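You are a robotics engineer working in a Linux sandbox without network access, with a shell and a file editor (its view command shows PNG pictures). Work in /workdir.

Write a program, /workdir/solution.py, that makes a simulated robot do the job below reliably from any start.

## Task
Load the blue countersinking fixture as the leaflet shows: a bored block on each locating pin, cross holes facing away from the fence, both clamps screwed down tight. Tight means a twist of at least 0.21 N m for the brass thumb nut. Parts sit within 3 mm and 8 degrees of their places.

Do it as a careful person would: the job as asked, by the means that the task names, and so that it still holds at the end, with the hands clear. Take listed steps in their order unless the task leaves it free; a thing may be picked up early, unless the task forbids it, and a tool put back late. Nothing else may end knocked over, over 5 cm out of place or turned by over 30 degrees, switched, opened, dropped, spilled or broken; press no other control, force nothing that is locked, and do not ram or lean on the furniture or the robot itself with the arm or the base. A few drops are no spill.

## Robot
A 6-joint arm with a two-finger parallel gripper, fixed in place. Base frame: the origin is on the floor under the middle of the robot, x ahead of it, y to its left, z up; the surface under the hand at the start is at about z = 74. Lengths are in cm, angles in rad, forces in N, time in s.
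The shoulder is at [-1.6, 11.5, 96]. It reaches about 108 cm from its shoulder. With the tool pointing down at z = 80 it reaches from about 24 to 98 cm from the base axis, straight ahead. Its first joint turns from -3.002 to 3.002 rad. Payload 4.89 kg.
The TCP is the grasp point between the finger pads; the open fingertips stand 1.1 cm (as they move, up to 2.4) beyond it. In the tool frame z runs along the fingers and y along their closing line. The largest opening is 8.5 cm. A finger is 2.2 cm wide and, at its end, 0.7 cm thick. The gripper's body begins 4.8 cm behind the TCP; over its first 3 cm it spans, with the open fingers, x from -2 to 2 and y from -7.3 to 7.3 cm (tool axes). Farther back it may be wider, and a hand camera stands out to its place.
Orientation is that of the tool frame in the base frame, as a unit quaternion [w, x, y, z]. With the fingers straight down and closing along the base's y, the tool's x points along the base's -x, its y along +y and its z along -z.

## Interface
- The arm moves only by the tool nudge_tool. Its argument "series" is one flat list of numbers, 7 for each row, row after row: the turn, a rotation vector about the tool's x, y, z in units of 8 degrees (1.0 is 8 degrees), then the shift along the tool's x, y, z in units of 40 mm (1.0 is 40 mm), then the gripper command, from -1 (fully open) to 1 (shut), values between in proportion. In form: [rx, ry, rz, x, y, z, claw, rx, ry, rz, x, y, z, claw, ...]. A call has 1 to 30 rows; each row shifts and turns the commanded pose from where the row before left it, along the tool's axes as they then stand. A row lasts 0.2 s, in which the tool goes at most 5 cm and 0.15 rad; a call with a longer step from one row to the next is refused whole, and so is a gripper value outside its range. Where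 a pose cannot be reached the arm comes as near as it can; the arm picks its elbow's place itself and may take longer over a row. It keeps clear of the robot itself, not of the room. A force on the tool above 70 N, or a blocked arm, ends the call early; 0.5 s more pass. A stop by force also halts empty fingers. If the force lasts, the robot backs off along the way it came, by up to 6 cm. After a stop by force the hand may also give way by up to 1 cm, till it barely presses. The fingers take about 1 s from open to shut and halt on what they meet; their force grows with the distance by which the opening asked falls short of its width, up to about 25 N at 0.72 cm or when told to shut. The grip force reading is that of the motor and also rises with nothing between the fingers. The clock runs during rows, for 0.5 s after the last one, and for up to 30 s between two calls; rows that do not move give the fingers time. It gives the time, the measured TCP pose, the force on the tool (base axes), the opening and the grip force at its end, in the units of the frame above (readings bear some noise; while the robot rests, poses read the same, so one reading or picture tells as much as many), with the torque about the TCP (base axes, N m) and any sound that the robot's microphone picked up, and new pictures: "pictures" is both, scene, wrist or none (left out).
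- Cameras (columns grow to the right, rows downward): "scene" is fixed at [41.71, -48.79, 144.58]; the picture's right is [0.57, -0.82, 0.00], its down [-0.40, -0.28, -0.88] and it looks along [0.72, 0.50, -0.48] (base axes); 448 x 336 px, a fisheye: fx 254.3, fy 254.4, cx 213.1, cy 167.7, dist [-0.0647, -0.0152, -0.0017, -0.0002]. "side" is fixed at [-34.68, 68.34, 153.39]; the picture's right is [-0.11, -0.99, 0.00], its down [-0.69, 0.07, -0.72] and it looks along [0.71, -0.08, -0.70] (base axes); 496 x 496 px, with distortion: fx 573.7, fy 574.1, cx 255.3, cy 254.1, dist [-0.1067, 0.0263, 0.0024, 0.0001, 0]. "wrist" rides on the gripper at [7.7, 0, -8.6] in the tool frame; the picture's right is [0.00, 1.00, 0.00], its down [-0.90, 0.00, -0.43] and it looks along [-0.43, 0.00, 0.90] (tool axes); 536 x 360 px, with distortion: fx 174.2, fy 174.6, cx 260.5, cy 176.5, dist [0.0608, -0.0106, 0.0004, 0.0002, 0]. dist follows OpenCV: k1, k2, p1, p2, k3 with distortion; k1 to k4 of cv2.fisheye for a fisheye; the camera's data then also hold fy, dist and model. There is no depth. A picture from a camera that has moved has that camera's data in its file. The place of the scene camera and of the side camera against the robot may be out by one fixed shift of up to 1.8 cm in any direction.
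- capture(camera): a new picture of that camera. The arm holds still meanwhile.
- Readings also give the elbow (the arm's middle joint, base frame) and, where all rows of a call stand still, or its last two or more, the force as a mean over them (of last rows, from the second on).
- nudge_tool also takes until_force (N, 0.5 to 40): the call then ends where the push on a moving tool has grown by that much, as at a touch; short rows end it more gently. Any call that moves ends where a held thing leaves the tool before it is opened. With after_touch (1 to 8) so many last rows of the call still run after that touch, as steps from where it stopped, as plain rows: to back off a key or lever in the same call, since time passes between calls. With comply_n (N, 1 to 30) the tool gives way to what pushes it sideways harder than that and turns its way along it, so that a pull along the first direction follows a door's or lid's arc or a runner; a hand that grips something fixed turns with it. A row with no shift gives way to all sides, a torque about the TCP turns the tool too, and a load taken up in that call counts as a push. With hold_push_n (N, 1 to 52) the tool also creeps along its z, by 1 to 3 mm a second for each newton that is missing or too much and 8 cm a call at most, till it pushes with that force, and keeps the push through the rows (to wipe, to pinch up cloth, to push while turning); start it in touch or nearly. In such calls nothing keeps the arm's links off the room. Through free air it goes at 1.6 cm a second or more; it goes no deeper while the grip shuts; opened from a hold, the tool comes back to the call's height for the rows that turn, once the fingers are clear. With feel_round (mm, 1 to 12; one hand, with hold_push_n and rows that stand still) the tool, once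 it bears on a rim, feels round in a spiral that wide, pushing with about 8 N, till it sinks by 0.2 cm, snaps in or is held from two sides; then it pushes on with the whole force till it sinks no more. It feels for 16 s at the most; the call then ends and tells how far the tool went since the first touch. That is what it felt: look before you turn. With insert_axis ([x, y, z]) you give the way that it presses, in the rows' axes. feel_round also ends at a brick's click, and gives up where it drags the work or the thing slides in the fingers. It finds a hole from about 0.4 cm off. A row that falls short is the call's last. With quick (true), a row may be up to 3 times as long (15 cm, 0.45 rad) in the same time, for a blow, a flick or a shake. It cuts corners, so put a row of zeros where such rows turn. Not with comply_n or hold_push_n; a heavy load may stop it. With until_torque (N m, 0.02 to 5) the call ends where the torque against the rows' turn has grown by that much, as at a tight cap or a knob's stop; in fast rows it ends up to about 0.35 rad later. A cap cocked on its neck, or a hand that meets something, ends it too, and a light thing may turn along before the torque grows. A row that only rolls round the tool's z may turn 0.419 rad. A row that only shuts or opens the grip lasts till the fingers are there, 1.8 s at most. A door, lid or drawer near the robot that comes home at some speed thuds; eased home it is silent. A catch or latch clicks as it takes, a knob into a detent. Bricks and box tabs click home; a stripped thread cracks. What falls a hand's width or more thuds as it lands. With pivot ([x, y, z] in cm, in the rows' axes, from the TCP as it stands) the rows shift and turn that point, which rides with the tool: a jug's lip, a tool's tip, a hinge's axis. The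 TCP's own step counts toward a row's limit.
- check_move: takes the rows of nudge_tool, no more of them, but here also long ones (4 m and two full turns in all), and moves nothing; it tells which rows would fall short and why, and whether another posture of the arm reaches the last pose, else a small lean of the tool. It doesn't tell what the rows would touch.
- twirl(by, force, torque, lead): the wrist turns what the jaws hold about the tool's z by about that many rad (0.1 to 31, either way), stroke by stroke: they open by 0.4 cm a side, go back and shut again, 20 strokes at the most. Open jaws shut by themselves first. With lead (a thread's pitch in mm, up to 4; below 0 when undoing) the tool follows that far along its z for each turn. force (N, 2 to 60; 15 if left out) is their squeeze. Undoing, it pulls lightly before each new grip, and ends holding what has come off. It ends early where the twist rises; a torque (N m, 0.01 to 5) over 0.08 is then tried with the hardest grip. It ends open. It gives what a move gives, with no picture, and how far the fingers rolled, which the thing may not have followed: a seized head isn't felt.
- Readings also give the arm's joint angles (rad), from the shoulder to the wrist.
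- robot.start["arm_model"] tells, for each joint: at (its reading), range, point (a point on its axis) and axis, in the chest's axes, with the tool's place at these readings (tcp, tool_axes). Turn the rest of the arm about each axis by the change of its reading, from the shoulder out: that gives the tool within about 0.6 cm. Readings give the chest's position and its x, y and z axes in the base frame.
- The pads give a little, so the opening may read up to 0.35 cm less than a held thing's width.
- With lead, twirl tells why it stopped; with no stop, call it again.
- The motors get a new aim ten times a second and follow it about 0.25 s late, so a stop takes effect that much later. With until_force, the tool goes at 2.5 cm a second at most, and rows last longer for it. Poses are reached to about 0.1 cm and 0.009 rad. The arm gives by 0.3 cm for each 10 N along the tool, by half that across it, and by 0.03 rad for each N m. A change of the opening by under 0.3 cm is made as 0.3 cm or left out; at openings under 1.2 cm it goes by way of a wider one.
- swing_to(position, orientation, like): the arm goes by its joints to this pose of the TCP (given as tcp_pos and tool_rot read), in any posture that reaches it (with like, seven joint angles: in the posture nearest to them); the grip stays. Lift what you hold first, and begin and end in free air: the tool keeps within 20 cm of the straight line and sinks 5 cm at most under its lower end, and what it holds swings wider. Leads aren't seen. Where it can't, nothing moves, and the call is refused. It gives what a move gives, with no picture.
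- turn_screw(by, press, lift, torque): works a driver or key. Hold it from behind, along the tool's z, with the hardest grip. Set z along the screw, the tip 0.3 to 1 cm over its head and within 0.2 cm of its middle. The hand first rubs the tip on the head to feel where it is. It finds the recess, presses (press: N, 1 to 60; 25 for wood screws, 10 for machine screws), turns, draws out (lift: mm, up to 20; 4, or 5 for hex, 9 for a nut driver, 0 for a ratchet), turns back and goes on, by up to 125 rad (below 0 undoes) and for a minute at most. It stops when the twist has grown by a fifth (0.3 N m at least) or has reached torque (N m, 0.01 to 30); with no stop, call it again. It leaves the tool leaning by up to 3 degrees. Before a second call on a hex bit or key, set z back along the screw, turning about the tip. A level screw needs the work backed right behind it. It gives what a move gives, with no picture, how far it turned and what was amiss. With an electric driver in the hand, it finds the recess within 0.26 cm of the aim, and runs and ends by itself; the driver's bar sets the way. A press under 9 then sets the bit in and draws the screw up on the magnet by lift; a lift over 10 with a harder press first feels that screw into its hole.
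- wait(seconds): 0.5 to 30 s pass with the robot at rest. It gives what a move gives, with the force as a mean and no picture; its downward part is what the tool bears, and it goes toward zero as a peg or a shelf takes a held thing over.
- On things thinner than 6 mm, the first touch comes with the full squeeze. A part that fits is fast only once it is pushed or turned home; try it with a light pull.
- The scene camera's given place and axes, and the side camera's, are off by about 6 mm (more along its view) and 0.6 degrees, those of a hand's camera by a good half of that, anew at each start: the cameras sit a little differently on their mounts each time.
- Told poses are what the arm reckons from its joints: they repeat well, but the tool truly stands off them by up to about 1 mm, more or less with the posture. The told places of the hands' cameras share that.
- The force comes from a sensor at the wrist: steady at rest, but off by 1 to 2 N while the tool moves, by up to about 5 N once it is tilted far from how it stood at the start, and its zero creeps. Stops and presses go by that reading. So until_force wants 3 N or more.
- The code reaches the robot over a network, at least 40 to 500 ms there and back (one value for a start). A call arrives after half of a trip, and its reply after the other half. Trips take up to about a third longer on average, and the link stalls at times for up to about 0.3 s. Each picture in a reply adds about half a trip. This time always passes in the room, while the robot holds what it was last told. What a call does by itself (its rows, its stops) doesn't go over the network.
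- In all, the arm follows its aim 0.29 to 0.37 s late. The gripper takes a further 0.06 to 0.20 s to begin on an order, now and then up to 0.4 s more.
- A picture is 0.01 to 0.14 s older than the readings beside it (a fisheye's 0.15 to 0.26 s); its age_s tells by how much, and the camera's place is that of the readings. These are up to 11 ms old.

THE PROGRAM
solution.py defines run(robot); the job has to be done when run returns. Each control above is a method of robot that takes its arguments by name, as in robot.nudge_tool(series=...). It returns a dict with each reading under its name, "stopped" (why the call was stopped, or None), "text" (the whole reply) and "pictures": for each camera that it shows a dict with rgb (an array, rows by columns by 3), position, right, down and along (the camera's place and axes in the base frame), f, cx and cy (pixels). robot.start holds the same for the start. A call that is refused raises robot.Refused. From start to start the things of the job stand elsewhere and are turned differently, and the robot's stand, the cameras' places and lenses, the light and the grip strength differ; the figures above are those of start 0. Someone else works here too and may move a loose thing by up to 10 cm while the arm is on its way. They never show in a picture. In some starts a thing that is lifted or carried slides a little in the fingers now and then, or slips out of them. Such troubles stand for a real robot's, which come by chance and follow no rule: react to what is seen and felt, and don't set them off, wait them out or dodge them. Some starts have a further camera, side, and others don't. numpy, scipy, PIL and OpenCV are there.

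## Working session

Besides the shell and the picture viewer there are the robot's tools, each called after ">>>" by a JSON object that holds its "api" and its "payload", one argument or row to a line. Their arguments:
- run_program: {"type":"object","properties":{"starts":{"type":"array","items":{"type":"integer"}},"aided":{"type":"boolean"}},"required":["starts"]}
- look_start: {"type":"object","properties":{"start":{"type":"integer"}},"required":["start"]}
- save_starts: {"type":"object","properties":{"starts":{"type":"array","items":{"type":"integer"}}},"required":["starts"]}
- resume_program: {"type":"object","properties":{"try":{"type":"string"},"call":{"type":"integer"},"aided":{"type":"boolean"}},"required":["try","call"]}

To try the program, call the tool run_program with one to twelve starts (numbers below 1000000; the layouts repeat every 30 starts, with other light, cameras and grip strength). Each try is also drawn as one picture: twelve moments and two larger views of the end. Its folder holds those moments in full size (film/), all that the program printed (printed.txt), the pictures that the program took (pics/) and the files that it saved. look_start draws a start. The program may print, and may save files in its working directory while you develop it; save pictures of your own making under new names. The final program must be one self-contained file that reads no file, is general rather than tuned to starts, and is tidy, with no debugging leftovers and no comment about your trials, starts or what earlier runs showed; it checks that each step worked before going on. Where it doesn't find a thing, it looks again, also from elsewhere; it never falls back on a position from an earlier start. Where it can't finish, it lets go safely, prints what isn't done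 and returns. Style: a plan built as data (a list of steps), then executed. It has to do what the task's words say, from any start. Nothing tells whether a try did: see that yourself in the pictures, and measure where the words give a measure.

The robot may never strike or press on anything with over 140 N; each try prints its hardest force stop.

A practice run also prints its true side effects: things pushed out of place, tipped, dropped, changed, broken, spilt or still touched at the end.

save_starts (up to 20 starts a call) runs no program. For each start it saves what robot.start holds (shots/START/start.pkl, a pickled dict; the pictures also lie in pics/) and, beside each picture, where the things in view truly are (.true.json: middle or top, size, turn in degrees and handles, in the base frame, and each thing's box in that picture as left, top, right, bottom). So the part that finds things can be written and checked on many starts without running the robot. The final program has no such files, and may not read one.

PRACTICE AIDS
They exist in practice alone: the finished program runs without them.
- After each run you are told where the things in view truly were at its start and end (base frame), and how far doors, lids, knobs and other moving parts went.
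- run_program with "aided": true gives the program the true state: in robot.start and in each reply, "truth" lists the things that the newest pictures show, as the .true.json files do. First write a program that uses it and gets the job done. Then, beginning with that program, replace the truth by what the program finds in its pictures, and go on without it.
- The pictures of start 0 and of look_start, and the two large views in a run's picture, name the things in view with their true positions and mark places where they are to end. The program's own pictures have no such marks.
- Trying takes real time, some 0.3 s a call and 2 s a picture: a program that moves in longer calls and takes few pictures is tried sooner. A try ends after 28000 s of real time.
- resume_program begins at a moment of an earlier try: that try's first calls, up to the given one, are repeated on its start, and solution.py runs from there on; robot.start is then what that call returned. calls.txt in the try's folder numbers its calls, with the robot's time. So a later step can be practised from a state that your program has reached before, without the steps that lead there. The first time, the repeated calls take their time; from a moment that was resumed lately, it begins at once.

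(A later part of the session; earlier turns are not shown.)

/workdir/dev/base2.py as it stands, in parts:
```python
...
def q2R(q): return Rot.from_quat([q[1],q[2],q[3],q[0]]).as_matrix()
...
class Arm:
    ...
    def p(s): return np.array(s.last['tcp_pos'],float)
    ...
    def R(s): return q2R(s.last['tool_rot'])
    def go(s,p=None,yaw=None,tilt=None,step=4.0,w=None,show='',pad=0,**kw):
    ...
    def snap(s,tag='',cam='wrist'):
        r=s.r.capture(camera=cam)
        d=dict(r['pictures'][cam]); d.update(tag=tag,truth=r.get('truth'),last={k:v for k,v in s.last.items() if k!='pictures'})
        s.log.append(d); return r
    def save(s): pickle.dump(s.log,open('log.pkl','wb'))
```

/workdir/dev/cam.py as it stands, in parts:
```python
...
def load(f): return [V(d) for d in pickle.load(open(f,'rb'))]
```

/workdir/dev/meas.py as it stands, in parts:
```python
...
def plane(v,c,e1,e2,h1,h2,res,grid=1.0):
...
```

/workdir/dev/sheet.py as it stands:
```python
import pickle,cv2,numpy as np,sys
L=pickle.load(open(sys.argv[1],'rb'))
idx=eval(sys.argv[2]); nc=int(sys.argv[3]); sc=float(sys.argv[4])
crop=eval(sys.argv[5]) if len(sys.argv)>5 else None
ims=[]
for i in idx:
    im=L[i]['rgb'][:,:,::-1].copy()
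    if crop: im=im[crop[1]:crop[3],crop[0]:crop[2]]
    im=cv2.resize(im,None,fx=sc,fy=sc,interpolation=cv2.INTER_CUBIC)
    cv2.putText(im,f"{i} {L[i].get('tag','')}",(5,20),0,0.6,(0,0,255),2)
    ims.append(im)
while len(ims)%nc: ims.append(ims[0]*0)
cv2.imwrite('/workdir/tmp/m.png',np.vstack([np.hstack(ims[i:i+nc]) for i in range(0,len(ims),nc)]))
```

```bash
cd /workdir; cut -c1-330 $(ls -d runs/* | tail -1)/printed.txt | grep -vE "^(chest|elbow|joint angles)"
```

```text
at pin [55.9  51.2  78.68] err [ 0.    0.   -0.02] t 3.8 F [0.1, -0.2, 0.5] T [0.03, 0.02, 0.01] w 3.48 0.0  
shut [55.9  51.2  78.68] err [ 0.01 -0.03  0.04] t 5.6 F [0.0, -0.1, 1.9] T [0.0, -0.03, 0.01] w 1.25 24.6  
up [55.9 51.2 90. ] err [ 0.   -0.02 -0.01] t 7.2 F [0.1, -0.2, -0.5] T [0.02, 0.02, -0.01] w 1.25 25.2  
over pin [47.22 56.27 81.28] err [-0.06 -0.03 -0.05] t 12.2 F [0.3, 0.3, 0.1] T [-0.04, 0.06, 0.01] w 1.25 24.7  
in [47.22 56.27 79.08] err [-0.01  0.04  0.32] t 16.3 F [0.2, 0.4, 0.9] T [-0.01, 0.0, 0.02] w 1.25 24.6 stopped in row 15: the force on the tool changed by as much  
open [47.22 56.27 79.4 ] err [-0.04  0.01  0.03] t 17.9 F [-1.2, -1.6, 1.0] T [0.01, 0.06, 0.01] w 2.52 0.1  
at pin [23.3  73.3  78.68] err [-0.03 -0.04  0.02] t 24.6 F [0.3, 0.0, 0.3] T [0.01, 0.06, 0.02] w 3.52 0.0  
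shut [23.3  73.3  78.68] err [-0.04 -0.05  0.04] t 26.2 F [0.2, 0.1, 0.5] T [0.0, 0.05, 0.02] w 1.25 24.5  
up [23.3 73.3 90. ] err [-0.07 -0.01  0.05] t 27.8 F [0.2, 0.1, -0.5] T [-0.01, 0.04, 0.0] w 1.25 25.1  
over pin [42.5  61.17 81.28] err [-0.08 -0.    0.01] t 32.9 F [0.5, -0.1, 0.1] T [0.03, 0.07, 0.01] w 1.25 24.6  
in [42.5  61.17 79.08] err [-0.07 -0.04  0.35] t 36.7 F [-0.5, -0.8, 0.4] T [-0.01, 0.05, 0.01] w 1.25 24.6 stopped in row 15: the force on the tool changed by as much  
open [42.5  61.17 79.43] err [-0.02 -0.    0.03] t 38.3 F [-1.9, -1.2, 1.1] T [-0.04, 0.01, -0.01] w 2.55 0.0  
at pin [10.8  77.8  78.68] err [-0.08 -0.02 -0.04] t 44.9 F [0.3, 0.3, 0.2] T [-0.03, 0.05, 0.01] w 3.55 0.1  
shut [10.8  77.8  78.68] err [-0.07  0.02  0.05] t 46.5 F [0.5, -0.2, 2.6] T [0.01, 0.06, 0.0] w 1.25 25.0  
up [10.8 77.8 90. ] err [-0.06  0.   -0.02] t 48.0 F [0.3, -0.2, -0.7] T [0.03, 0.05, 0.0] w 1.25 24.3  
over pin [37.23 66.64 81.28] err [-0.06  0.06  0.01] t 53.0 F [0.1, -0.1, 0.1] T [0.01, 0.03, 0.01] w 1.25 24.9  
in [37.23 66.64 79.08] err [-0.04  0.11  1.86] t 55.1 F [0.2, -0.1, 0.5] T [0.06, -0.01, 0.01] w 1.25 25.0 stopped in row 6: the force on the tool changed by as much a 
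feel [37.23 66.64 80.94] err [-0.17 -0.13 -1.54] t 61.2 F [-0.2, -0.4, 1.0] T [0.04, -0.02, 0.01] w 1.25 24.6 stopped in row 5: it sank and bears again, or is held from t 
t: 61.2
tcp_pos: [37.06, 66.51, 79.4]
tool_rot: [0.004, 0.381, 0.925, -0.004]
force: [-0.2, -0.4, 1.0]
mean force: [-0.05, -1.59, 6.07]
torque: [0.04, -0.02, 0.01]
width: 1.25
finger_force: 24.6
joints allow a turn about the tool's z of: [1.222, -4.712]
the tool went since the first touch: [-0.14, -0.21, -1.51]
stopped in row 5: it sank and bears again, or is held from two sides; the commanded pose is now the measured one
in [37.06 66.51 79.08] err [0.   0.   0.32] t 62.8 F [0.2, 0.2, 0.8] T [0.02, 0.02, 0.01] w 1.25 25.1 stopped in row 3: the force on the tool changed by as much a 
open [37.06 66.51 79.4 ] err [-0.04 -0.03  0.02] t 64.3 F [-1.6, -1.7, 1.1] T [0.01, 0.05, 0.02] w 2.55 0.0  
[{'name': 'locating pin', 'centre': [47.2, 56.3, 76.7], 'size': [2.4, 2.4, 4.0], 'yaw': 161.0, 'tilt': 0, 'foot_top_z': [74.7, 78.7]}, {'name': 'locating pin', 'centre': [42.4, 61.1, 76.7], 'size': [2.4, 2.4, 4.0], 'yaw': -103.0, 'tilt': 0, 'foot_top_z': [74.7, 78.7]}, {'name': 'locating pin', 'centre': [43.7, 72.7, 75.2], 'size
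at block [23.7  52.   78.12] err [ 0.05 -0.05  0.12] t 76.4 F [0.2, 0.0, 0.4] T [0.01, 0.05, 0.01] w 6.05 0.1  
shut [23.7  52.   78.12] err [ 0.06 -0.09  0.13] t 78.8 F [1.4, -0.8, 0.3] T [0.01, 0.08, 0.0] w 4.2 24.5  
up [23.7 52.  90. ] err [0.02 0.04 0.11] t 80.4 F [0.1, -0.1, -4.4] T [0.02, 0.02, 0.01] w 4.2 24.8  
over block [47.22 56.27 83.12] err [0.05 0.15 0.16] t 85.4 F [0.4, 0.2, -4.0] T [-0.03, 0.06, 0.01] w 4.2 24.8  
in [47.22 56.27 80.72] err [-0.01  0.11  0.54] t 89.9 F [-0.7, -0.3, -2.1] T [0.02, 0.09, 0.02] w 4.2 25.0 stopped in row 17: the force on the tool changed by as much  
feel [47.22 56.27 81.26] err [-0.13 -0.07  0.02] t 97.2 F [0.8, 1.5, -2.7] T [0.05, 0.05, 0.0] w 4.2 24.6 stopped in row 5: it sank and bears again, or is held from t 
t: 97.2
tcp_pos: [47.09, 56.2, 81.28]
tool_rot: [0.005, 0.393, 0.919, 0.005]
force: [0.8, 1.5, -2.7]
mean force: [-1.95, -0.33, 3.58]
torque: [0.05, 0.05, 0.0]
width: 4.2
finger_force: 24.6
joints allow a turn about the tool's z of: [1.396, -4.538]
the tool went since the first touch: [-0.16, -0.15, 0.03]
stopped in row 5: it sank and bears again, or is held from two sides; the commanded pose is now the measured one
in [47.09 56.2  80.72] err [0.   0.03 0.55] t 98.7 F [0.9, 0.6, -2.0] T [0.0, 0.1, 0.0] w 4.2 24.8 stopped in row 4: the force on the tool changed by as much a 
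open [47.09 56.2  81.27] err [0.   0.03 0.01] t 100.4 F [0.3, 0.3, 0.5] T [-0.04, 0.05, 0.0] w 5.47 0.0  
at block [17.25 63.66 78.12] err [ 0.25  0.68 -0.39] t 105.8 F [0.1, -0.1, 0.4] T [0.04, 0.03, 0.02] w 6.0 0.1  
shut [17.25 63.66 78.12] err [ 0.21  0.66 -0.34] t 108.1 F [0.5, 1.1, 1.6] T [-0.04, 0.04, 0.01] w 4.2 24.4  
up [17.25 63.66 90.  ] err [ 0.02  0.59 -0.39] t 109.7 F [0.0, -0.2, -5.1] T [0.01, 0.03, -0.01] w 4.2 24.9  
over block [42.42 61.09 83.12] err [ 0.1   0.08 -0.08] t 113.5 F [0.0, -0.2, -3.8] T [0.05, 0.0, 0.02] w 4.2 24.6  
in [42.42 61.09 80.72] err [0.02 0.04 0.72] t 117.5 F [-1.2, -0.9, -2.7] T [0.02, 0.04, 0.04] w 4.2 25.0 stopped in row 15: the force on the tool changed by as much  
feel [42.42 61.09 81.44] err [-0.02  0.02 -0.64] t 120.4 F [0.2, 0.1, -2.0] T [0.04, 0.05, 0.01] w 4.2 24.8 stopped in row 5: it sank and bears again, or is held from t 
t: 120.4
tcp_pos: [42.4, 61.11, 80.8]
tool_rot: [0.007, 0.386, 0.922, 0.003]
force: [0.2, 0.1, -2.0]
mean force: [-1.57, -2.1, 2.16]
torque: [0.04, 0.05, 0.01]
width: 4.2
finger_force: 24.8
joints allow a turn about the tool's z of: [1.396, -4.712]
the tool went since the first touch: [-0.07, -0.04, -0.65]
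stopped in row 5: it sank and bears again, or is held from two sides; the commanded pose is now the measured one
in [42.4  61.11 80.72] err [0.   0.   0.08] t 121.4 F [0.2, -0.6, -2.3] T [0.07, 0.05, 0.01] w 4.2 24.7  
open [42.4  61.11 80.72] err [ 0.01  0.   -0.05] t 123.0 F [0.3, -0.2, 0.6] T [0.04, 0.06, 0.01] w 5.47 0.1  
at block [32.73 81.73 78.12] err [ 0.23  0.04 -0.18] t 129.0 F [0.1, 0.1, 0.4] T [0.01, 0.03, 0.01] w 6.0 0.1  
shut [32.73 81.73 78.12] err [ 0.23  0.06 -0.15] t 131.2 F [-0.3, -0.2, 1.2] T [-0.05, -0.03, 0.0] w 4.2 25.0  
up [32.73 81.73 90.  ] err [ 0.03  0.04 -0.24] t 132.8 F [-0.1, -0.2, -4.0] T [0.05, -0.01, 0.0] w 4.2 25.1  
over block [37.05 66.47 83.12] err [ 0.03  0.01 -0.07] t 138.5 F [-0.2, 0.0, -4.1] T [0.02, -0.02, 0.02] w 4.2 24.3  
in [37.05 66.47 80.72] err [0.01 0.04 1.96] t 140.6 F [0.0, 0.1, -1.7] T [0.03, 0.0, 0.0] w 4.2 24.7 stopped in row 6: the force on the tool changed by as much a 
feel [37.05 66.47 82.68] err [-0.1   0.14 -1.71] t 145.2 F [0.3, 0.3, -1.9] T [0.02, 0.01, 0.0] w 4.2 24.4 stopped in row 5: it sank and bears again, or is held from t 
t: 145.2
tcp_pos: [36.95, 66.61, 80.97]
tool_rot: [-0.003, 0.923, -0.386, 0.0]
force: [0.3, 0.3, -1.9]
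mean force: [-0.5, -0.23, 0.84]
torque: [0.02, 0.01, 0.0]
width: 4.2
finger_force: 24.4
joints allow a turn about the tool's z of: [4.363, -1.571]
the tool went since the first touch: [-0.12, 0.1, -1.7]
stopped in row 5: it sank and bears again, or is held from two sides; the commanded pose is now the measured one
in [36.95 66.61 80.72] err [0.   0.   0.25] t 146.5 F [-0.2, -0.5, 2.5] T [-0.01, 0.04, 0.0] w 4.2 24.8  
open [36.95 66.61 80.72] err [0.   0.   0.26] t 149.2 F [0.1, -0.1, 0.3] T [0.02, 0.02, 0.01] w 5.47 0.0  
at clamp [40.6  33.1  77.25] err [-0.23  0.05 -0.29] t 156.0 F [0.4, -0.2, 0.2] T [0.04, 0.07, 0.01] w 5.0 0.0  
shut [40.6  33.1  77.25] err [-0.24  0.05 -0.28] t 157.8 F [0.0, -0.3, 0.8] T [0.06, -0.01, 0.02] w 3.0 24.7  
up [40.6 33.1 90. ] err [-0.28 -0.07 -0.26] t 159.6 F [-0.2, -0.3, -1.8] T [0.06, -0.01, -0.01] w 3.0 24.8  
over clamp [44.82 58.68 86.05] err [-0.02 -0.07 -0.05] t 164.3 F [0.4, -0.1, -1.0] T [0.05, 0.06, 0.02] w 3.0 24.5  
in [44.82 58.68 82.65] err [-0.09 -0.03  0.56] t 169.6 F [0.1, 0.8, 0.7] T [0.0, 0.04, 0.02] w 3.0 24.7 stopped in row 22: the force on the tool changed by as much  
feel [44.82 58.68 83.21] err [-0.12 -0.02 -0.05] t 179.8 F [0.5, 1.6, -1.1] T [0.03, 0.03, 0.01] w 3.0 24.9 stopped in row 5: it sank and bears again, or is held from t 
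t: 179.8
tcp_pos: [44.7, 58.66, 83.16]
tool_rot: [0.003, 0.393, 0.92, 0.005]
force: [0.5, 1.6, -1.1]
mean force: [-0.27, -0.31, 6.34]
torque: [0.03, 0.03, 0.01]
width: 3.0
finger_force: 24.9
joints allow a turn about the tool's z of: [1.396, -4.538]
the tool went since the first touch: [-0.01, 0.0, -0.06]
stopped in row 5: it sank and bears again, or is held from two sides; the commanded pose is now the measured one
in [44.7  58.66 82.65] err [0.  0.  0.5] t 181.3 F [0.2, 0.1, 0.7] T [-0.01, 0.01, 0.0] w 3.0 24.9 stopped in row 4: the force on the tool changed by as much a 
open [44.7  58.66 83.15] err [0. 0. 0.] t 182.9 F [0.0, 0.0, 0.4] T [0.04, 0.0, 0.01] w 4.28 0.1  
at washer [28.8  43.1  76.44] err [-0.31  0.41 -0.26] t 189.5 F [0.3, -0.1, 0.8] T [0.03, 0.07, 0.01] w 4.55 0.1  
shut [28.8  43.1  76.44] err [-0.25  0.37 -0.04] t 191.5 F [-0.6, -0.1, 5.4] T [0.02, 0.08, -0.01] w 2.48 25.1  
up [28.8 43.1 90. ] err [-0.42  0.21 -0.27] t 193.3 F [0.0, 0.0, -0.3] T [0.03, 0.02, -0.02] w 2.48 24.8  
over washer [44.82 58.68 86.04] err [-0.04 -0.06 -0.05] t 198.2 F [0.0, 0.0, 0.3] T [0.03, 0.02, 0.0] w 2.48 24.5  
in [44.82 58.68 83.84] err [-0.02 -0.09  0.37] t 202.2 F [0.6, 0.3, 1.4] T [0.03, 0.06, 0.01] w 2.48 24.7 stopped in row 15: the force on the tool changed by as much  
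open [44.82 58.68 84.21] err [-0.02 -0.09  0.  ] t 203.8 F [0.2, 0.3, 0.6] T [-0.01, 0.05, 0.01] w 3.75 0.2  
at nut [51.76 37.31 76.9 ] err [-0.45 -0.14 -0.14] t 210.2 F [0.1, -0.3, 0.7] T [0.07, 0.03, 0.0] w 4.95 0.0  
shut [51.76 37.31 76.9 ] err [-0.45 -0.15 -0.11] t 211.9 F [0.3, -0.4, 1.0] T [0.07, 0.02, 0.0] w 3.0 25.4  
up [51.76 37.31 90.  ] err [-0.53 -0.2  -0.1 ] t 213.7 F [0.1, -0.2, -0.8] T [0.06, 0.04, -0.02] w 3.0 24.8  
over nut [44.82 58.68 86.5 ] err [-0.08 -0.02 -0.02] t 217.3 F [-0.3, -0.3, -0.7] T [0.05, -0.03, 0.01] w 3.0 25.7  
in [44.82 58.68 85.65] err [-0.04 -0.01  0.28] t 219.7 F [0.1, 0.1, 0.8] T [0.0, 0.0, 0.0] w 3.0 24.6 stopped in row 6: the force on the tool changed by as much a 
t: 242.1
tcp_pos: [44.82, 58.64, 85.65]
tool_rot: [0.007, -0.605, 0.796, 0.003]
force: [0.3, -0.1, 0.4]
mean force: [0.12, -0.09, 0.2]
torque: [0.03, 0.06, 0.0]
width: 0.0
finger_force: 19.4
heard: thud, thud, thud
fingers rolled: 2.618
strokes: 2
stopped: the grip shut on nothing
[{'name': 'locating pin', 'centre': [47.2, 56.3, 76.7], 'size': [2.4, 2.4, 4.0], 'yaw': 162.0, 'tilt': 0, 'foot_top_z': [74.7, 78.7]}, {'name': 'bored steel block', 'centre': [24.0, 88.9, 75.8], 'size': [4.2, 4.2, 3.6], 'yaw': 87.0, 'tilt': 0, 'foot_top_z': [74.0, 77.6]}, {'name': 'locating pin', 'centre': [42.5, 61.1, 76.7], 's
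```

```bash
cd /workdir; python3 -c "
import pickle
print([(i,d['tag']) for i,d in enumerate(pickle.load(open('runs/005_start0/log.pkl','rb')))])"; python3 dev/sheet.py runs/005_start0/log.pkl "[0,1,2,3,13,14,15,16,25,26,27,28,29,30,31,32,33,34,35,36]" 4 2.2 "(170,110,370,270)"
```

```text
[(0, 'pre pin'), (1, 'held pin'), (2, 'over pin'), (3, 'in pin'), (4, 'pre pin'), (5, 'held pin'), (6, 'over pin'), (7, 'in pin'), (8, 'pre pin'), (9, 'held pin'), (10, 'over pin'), (11, 'in pin'), (12, 'lying'), (13, 'pre block'), (14, 'held block'), (15, 'over block'), (16, 'in block'), (17, 'pre block'), (18, 'held block'), (19, 'over block'), (20, 'in block'), (21, 'pre block'), (22, 'held block'), (23, 'over block'), (24, 'in block'), (25, 'pre clamp'), (26, 'held clamp'), (27, 'over clamp'), (28, 'in clamp'), (29, 'pre washer'), (30, 'held washer'), (31, 'over washer'), (32, 'in washer'), (33, 'pre nut'), (34, 'held nut'), (35, 'over nut'), (36, 'in nut'), (37, 'twirl'), (38, 'end')]
```

View /workdir/tmp/m.png

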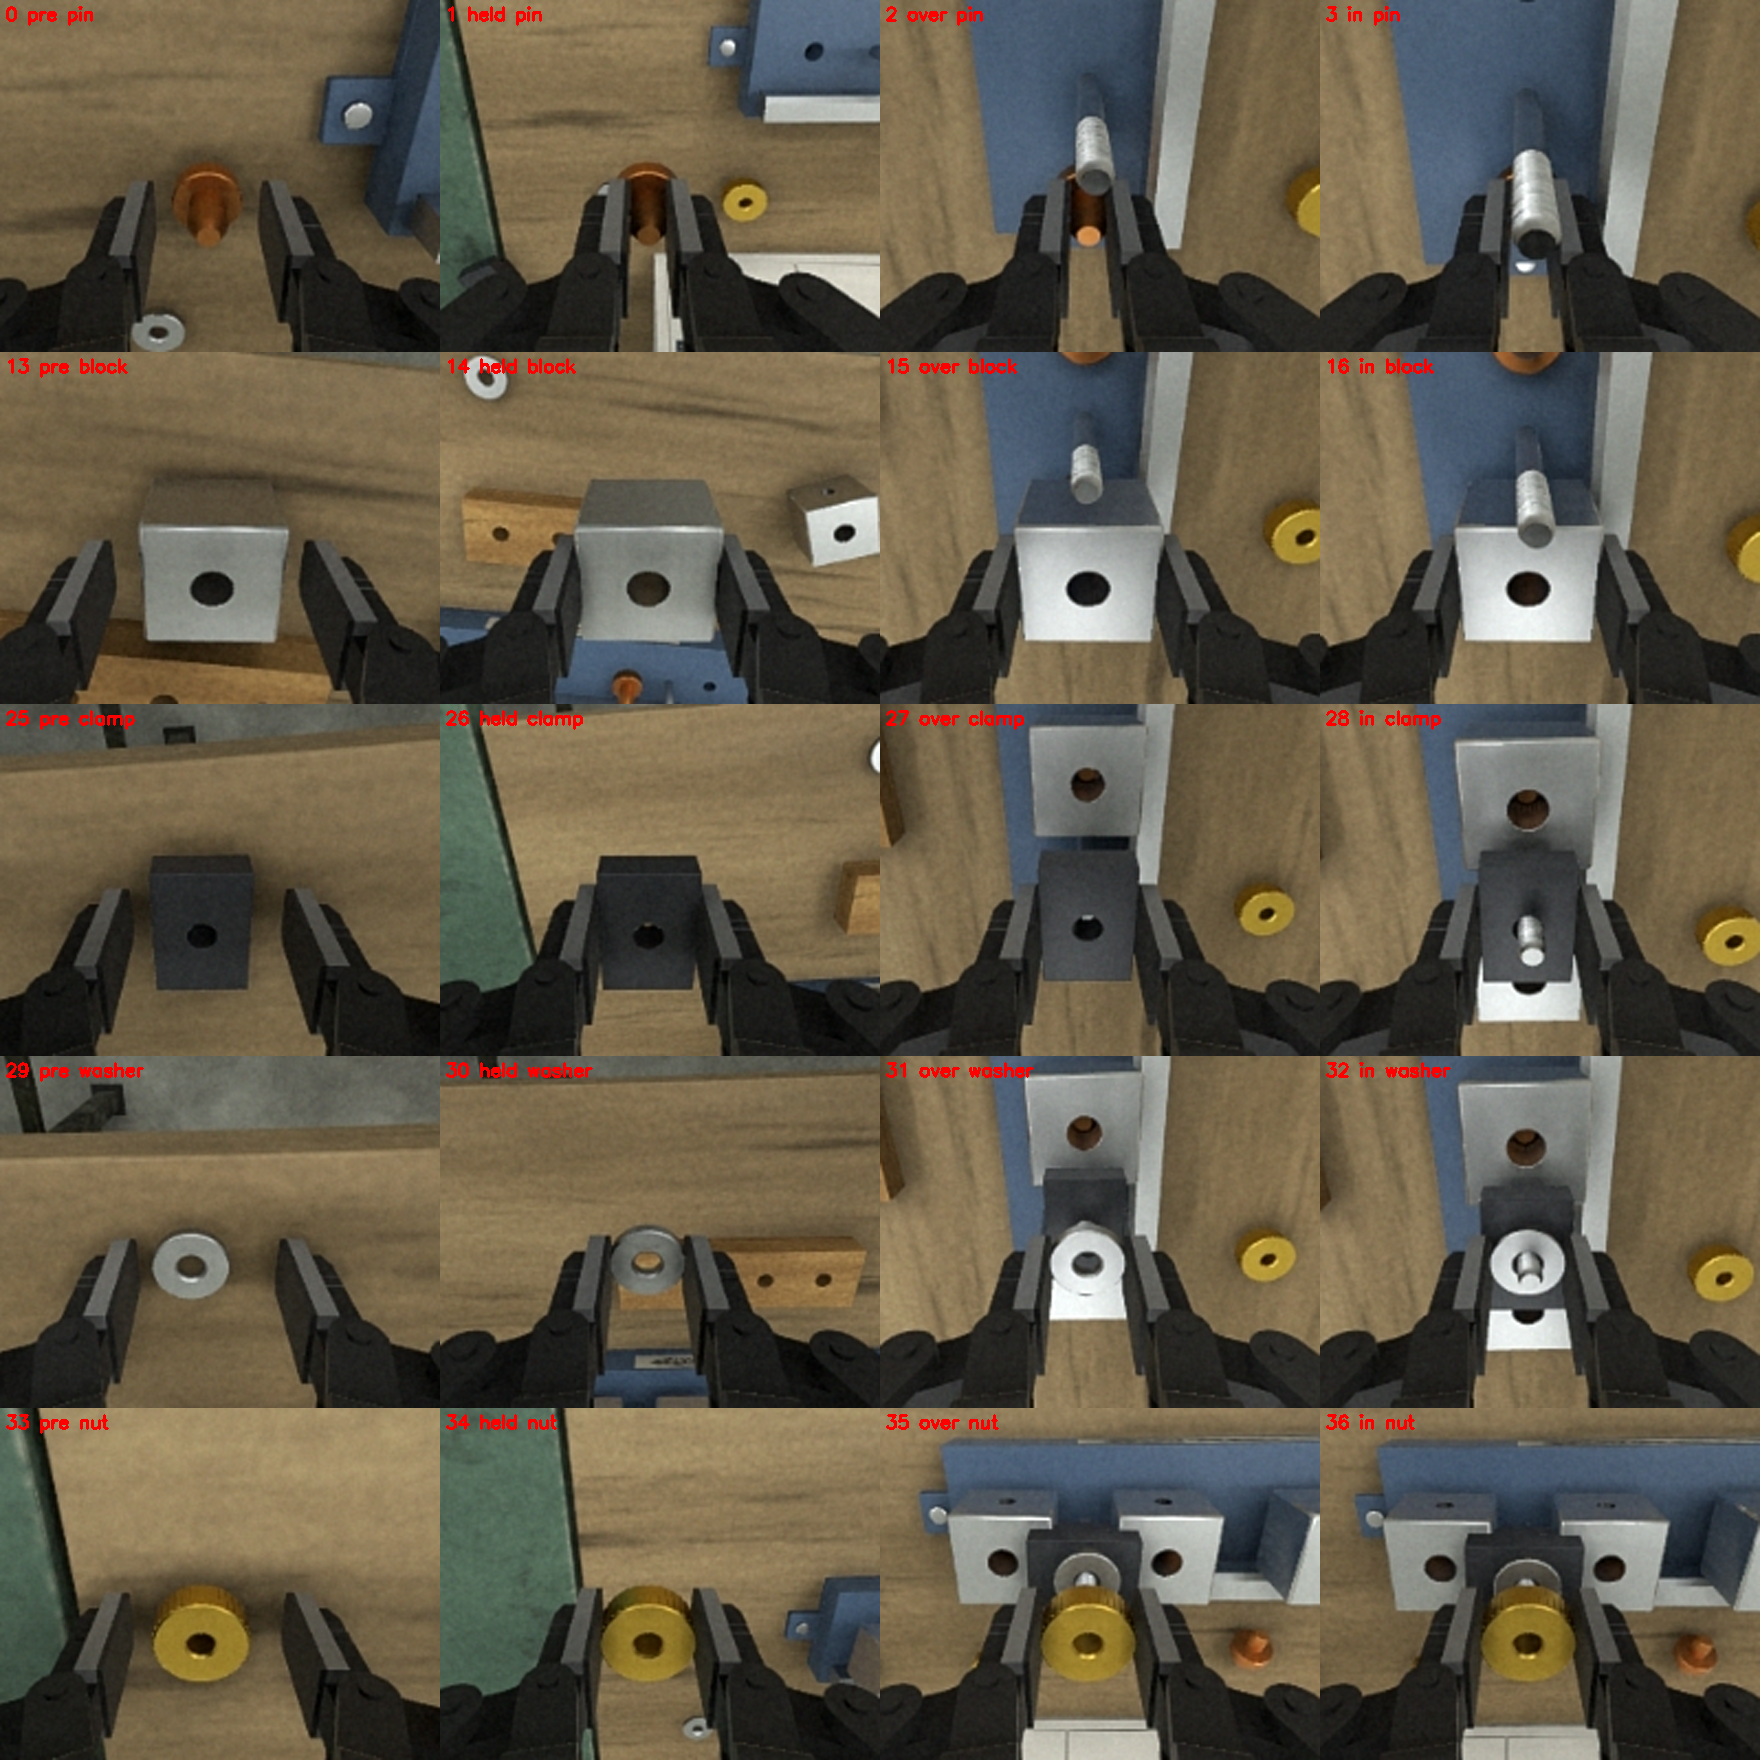

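```bash
cd /workdir; cat dev/base2.py > solution.py; cat >> solution.py <<'E'
def run(robot):
    a=Arm(robot)
    c=robot.start['pictures']['side']; p=np.array(c['position'])+np.array(c['along'])*52; p[2]-=4
    print(p)
    a.go([20,60,112],0.8,0); a.go(p,0.0,-0.7)
    for w in (8.5,4.2,1.3):
        a.go(w=w,show='w'); a.snap(f'w{w}','side'); a.snap(f'w{w}')
    a.go(p,0,0); a.go(p,1.57,0,w=4.2); a.snap('x','side')
    a.save()
E
```

```text
(no output)
```

>>> {"api": "run_program", "payload": {
  "starts": [0]
}}

```text
start 0: the program ran to its end; ended at 16 s after 14 calls; force stops 0; side effects: none; picture: runs/006_start0/film.png
truly, at the start (base frame, cm): locating pin middle [55.9, 51.2, 76.0], turned -109.0 degrees; bored steel block middle [24.0, 88.9, 75.8], turned 87.0 degrees; locating pin middle [23.3, 73.3, 76.0], turned -13.0 degrees; bored steel block middle [17.2, 63.7, 75.8], turned -22.0 degrees; locating pin middle [43.7, 72.7, 75.2], turned -41.0 degrees; bored steel block middle [23.7, 52.0, 75.8], turned 51.0 degrees; locating pin middle [10.8, 77.8, 76.0], turned 125.0 degrees; bored steel block middle [32.7, 81.7, 75.8], turned -160.0 degrees; bridge clamp middle [75.6, 54.1, 75.0], turned -108.0 degrees; thick washer middle [63.5, 55.7, 74.2], turned 41.0 degrees; bridge clamp middle [40.6, 33.1, 75.0], turned 41.0 degrees; thick washer middle [28.8, 43.1, 74.2], turned -170.0 degrees; brass thumb nut middle [56.5, 62.1, 74.8], turned 36.0 degrees; brass thumb nut middle [51.8, 37.3, 74.8], turned -20.0 degrees; locating pin stand middle [30.9, 54.9, 75.0], turned -45.0 degrees
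truly, at the end (base frame, cm): locating pin middle [55.9, 51.2, 76.0], turned -109.0 degrees; bored steel block middle [24.0, 88.9, 75.8], turned 87.0 degrees; locating pin middle [23.3, 73.3, 76.0], turned -13.0 degrees; bored steel block middle [17.2, 63.7, 75.8], turned -22.0 degrees; locating pin middle [43.7, 72.7, 75.2], turned -41.0 degrees; bored steel block middle [23.7, 52.0, 75.8], turned 51.0 degrees; locating pin middle [10.8, 77.8, 76.0], turned 125.0 degrees; bored steel block middle [32.7, 81.7, 75.8], turned -160.0 degrees; bridge clamp middle [75.6, 54.1, 75.0], turned -108.0 degrees; thick washer middle [63.5, 55.7, 74.2], turned 41.0 degrees; bridge clamp middle [40.6, 33.1, 75.0], turned 41.0 degrees; thick washer middle [28.8, 43.1, 74.2], turned -170.0 degrees; brass thumb nut middle [56.5, 62.1, 74.8], turned 36.0 degrees; brass thumb nut middle [51.8, 37.3, 74.8], turned -20.0 degrees; black air line middle [1.1, 84.5, 74.3]
[  2.46  64.34 113.22]
w [  2.46  64.34 113.22] err [-0.01 -0.   -0.05] t 6.1 F [2.1, 0.4, -0.3] T [-0.06, 0.28, -0.01] w 8.53 0.0  
w [  2.46  64.34 113.22] err [-0.01 -0.   -0.06] t 8.1 F [2.0, 0.0, -0.2] T [-0.02, 0.25, -0.03] w 4.25 0.1  
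w [  2.46  64.34 113.22] err [-0.01 -0.   -0.06] t 10.2 F [2.0, 0.3, -0.5] T [-0.06, 0.26, 0.0] w 1.32 0.1
```

```bash
cd /workdir; cat > tmp/m3.py <<'E'
import sys,glob; sys.path.insert(0,'/workdir/dev')
from meas import *
L=load(sorted(glob.glob('/workdir/runs/*/log.pkl'))[-1])
ims=[]
for i in (0,2,4,6):
    v=L[i]; R=q2R(v.d['last']['tool_rot']); p=np.array(v.d['last']['tcp_pos'])
    e=R[:,1] if i<6 else R[:,0]
    ims.append(plane(v,p-R[:,2]*9,e,-R[:,2],12.5,14,0.03,1.0))
cv2.imwrite('/workdir/tmp/m.png',np.vstack([np.hstack(ims[:2]),np.hstack(ims[2:])]))
E
python3 tmp/m3.py
```

```text
(no output)
```

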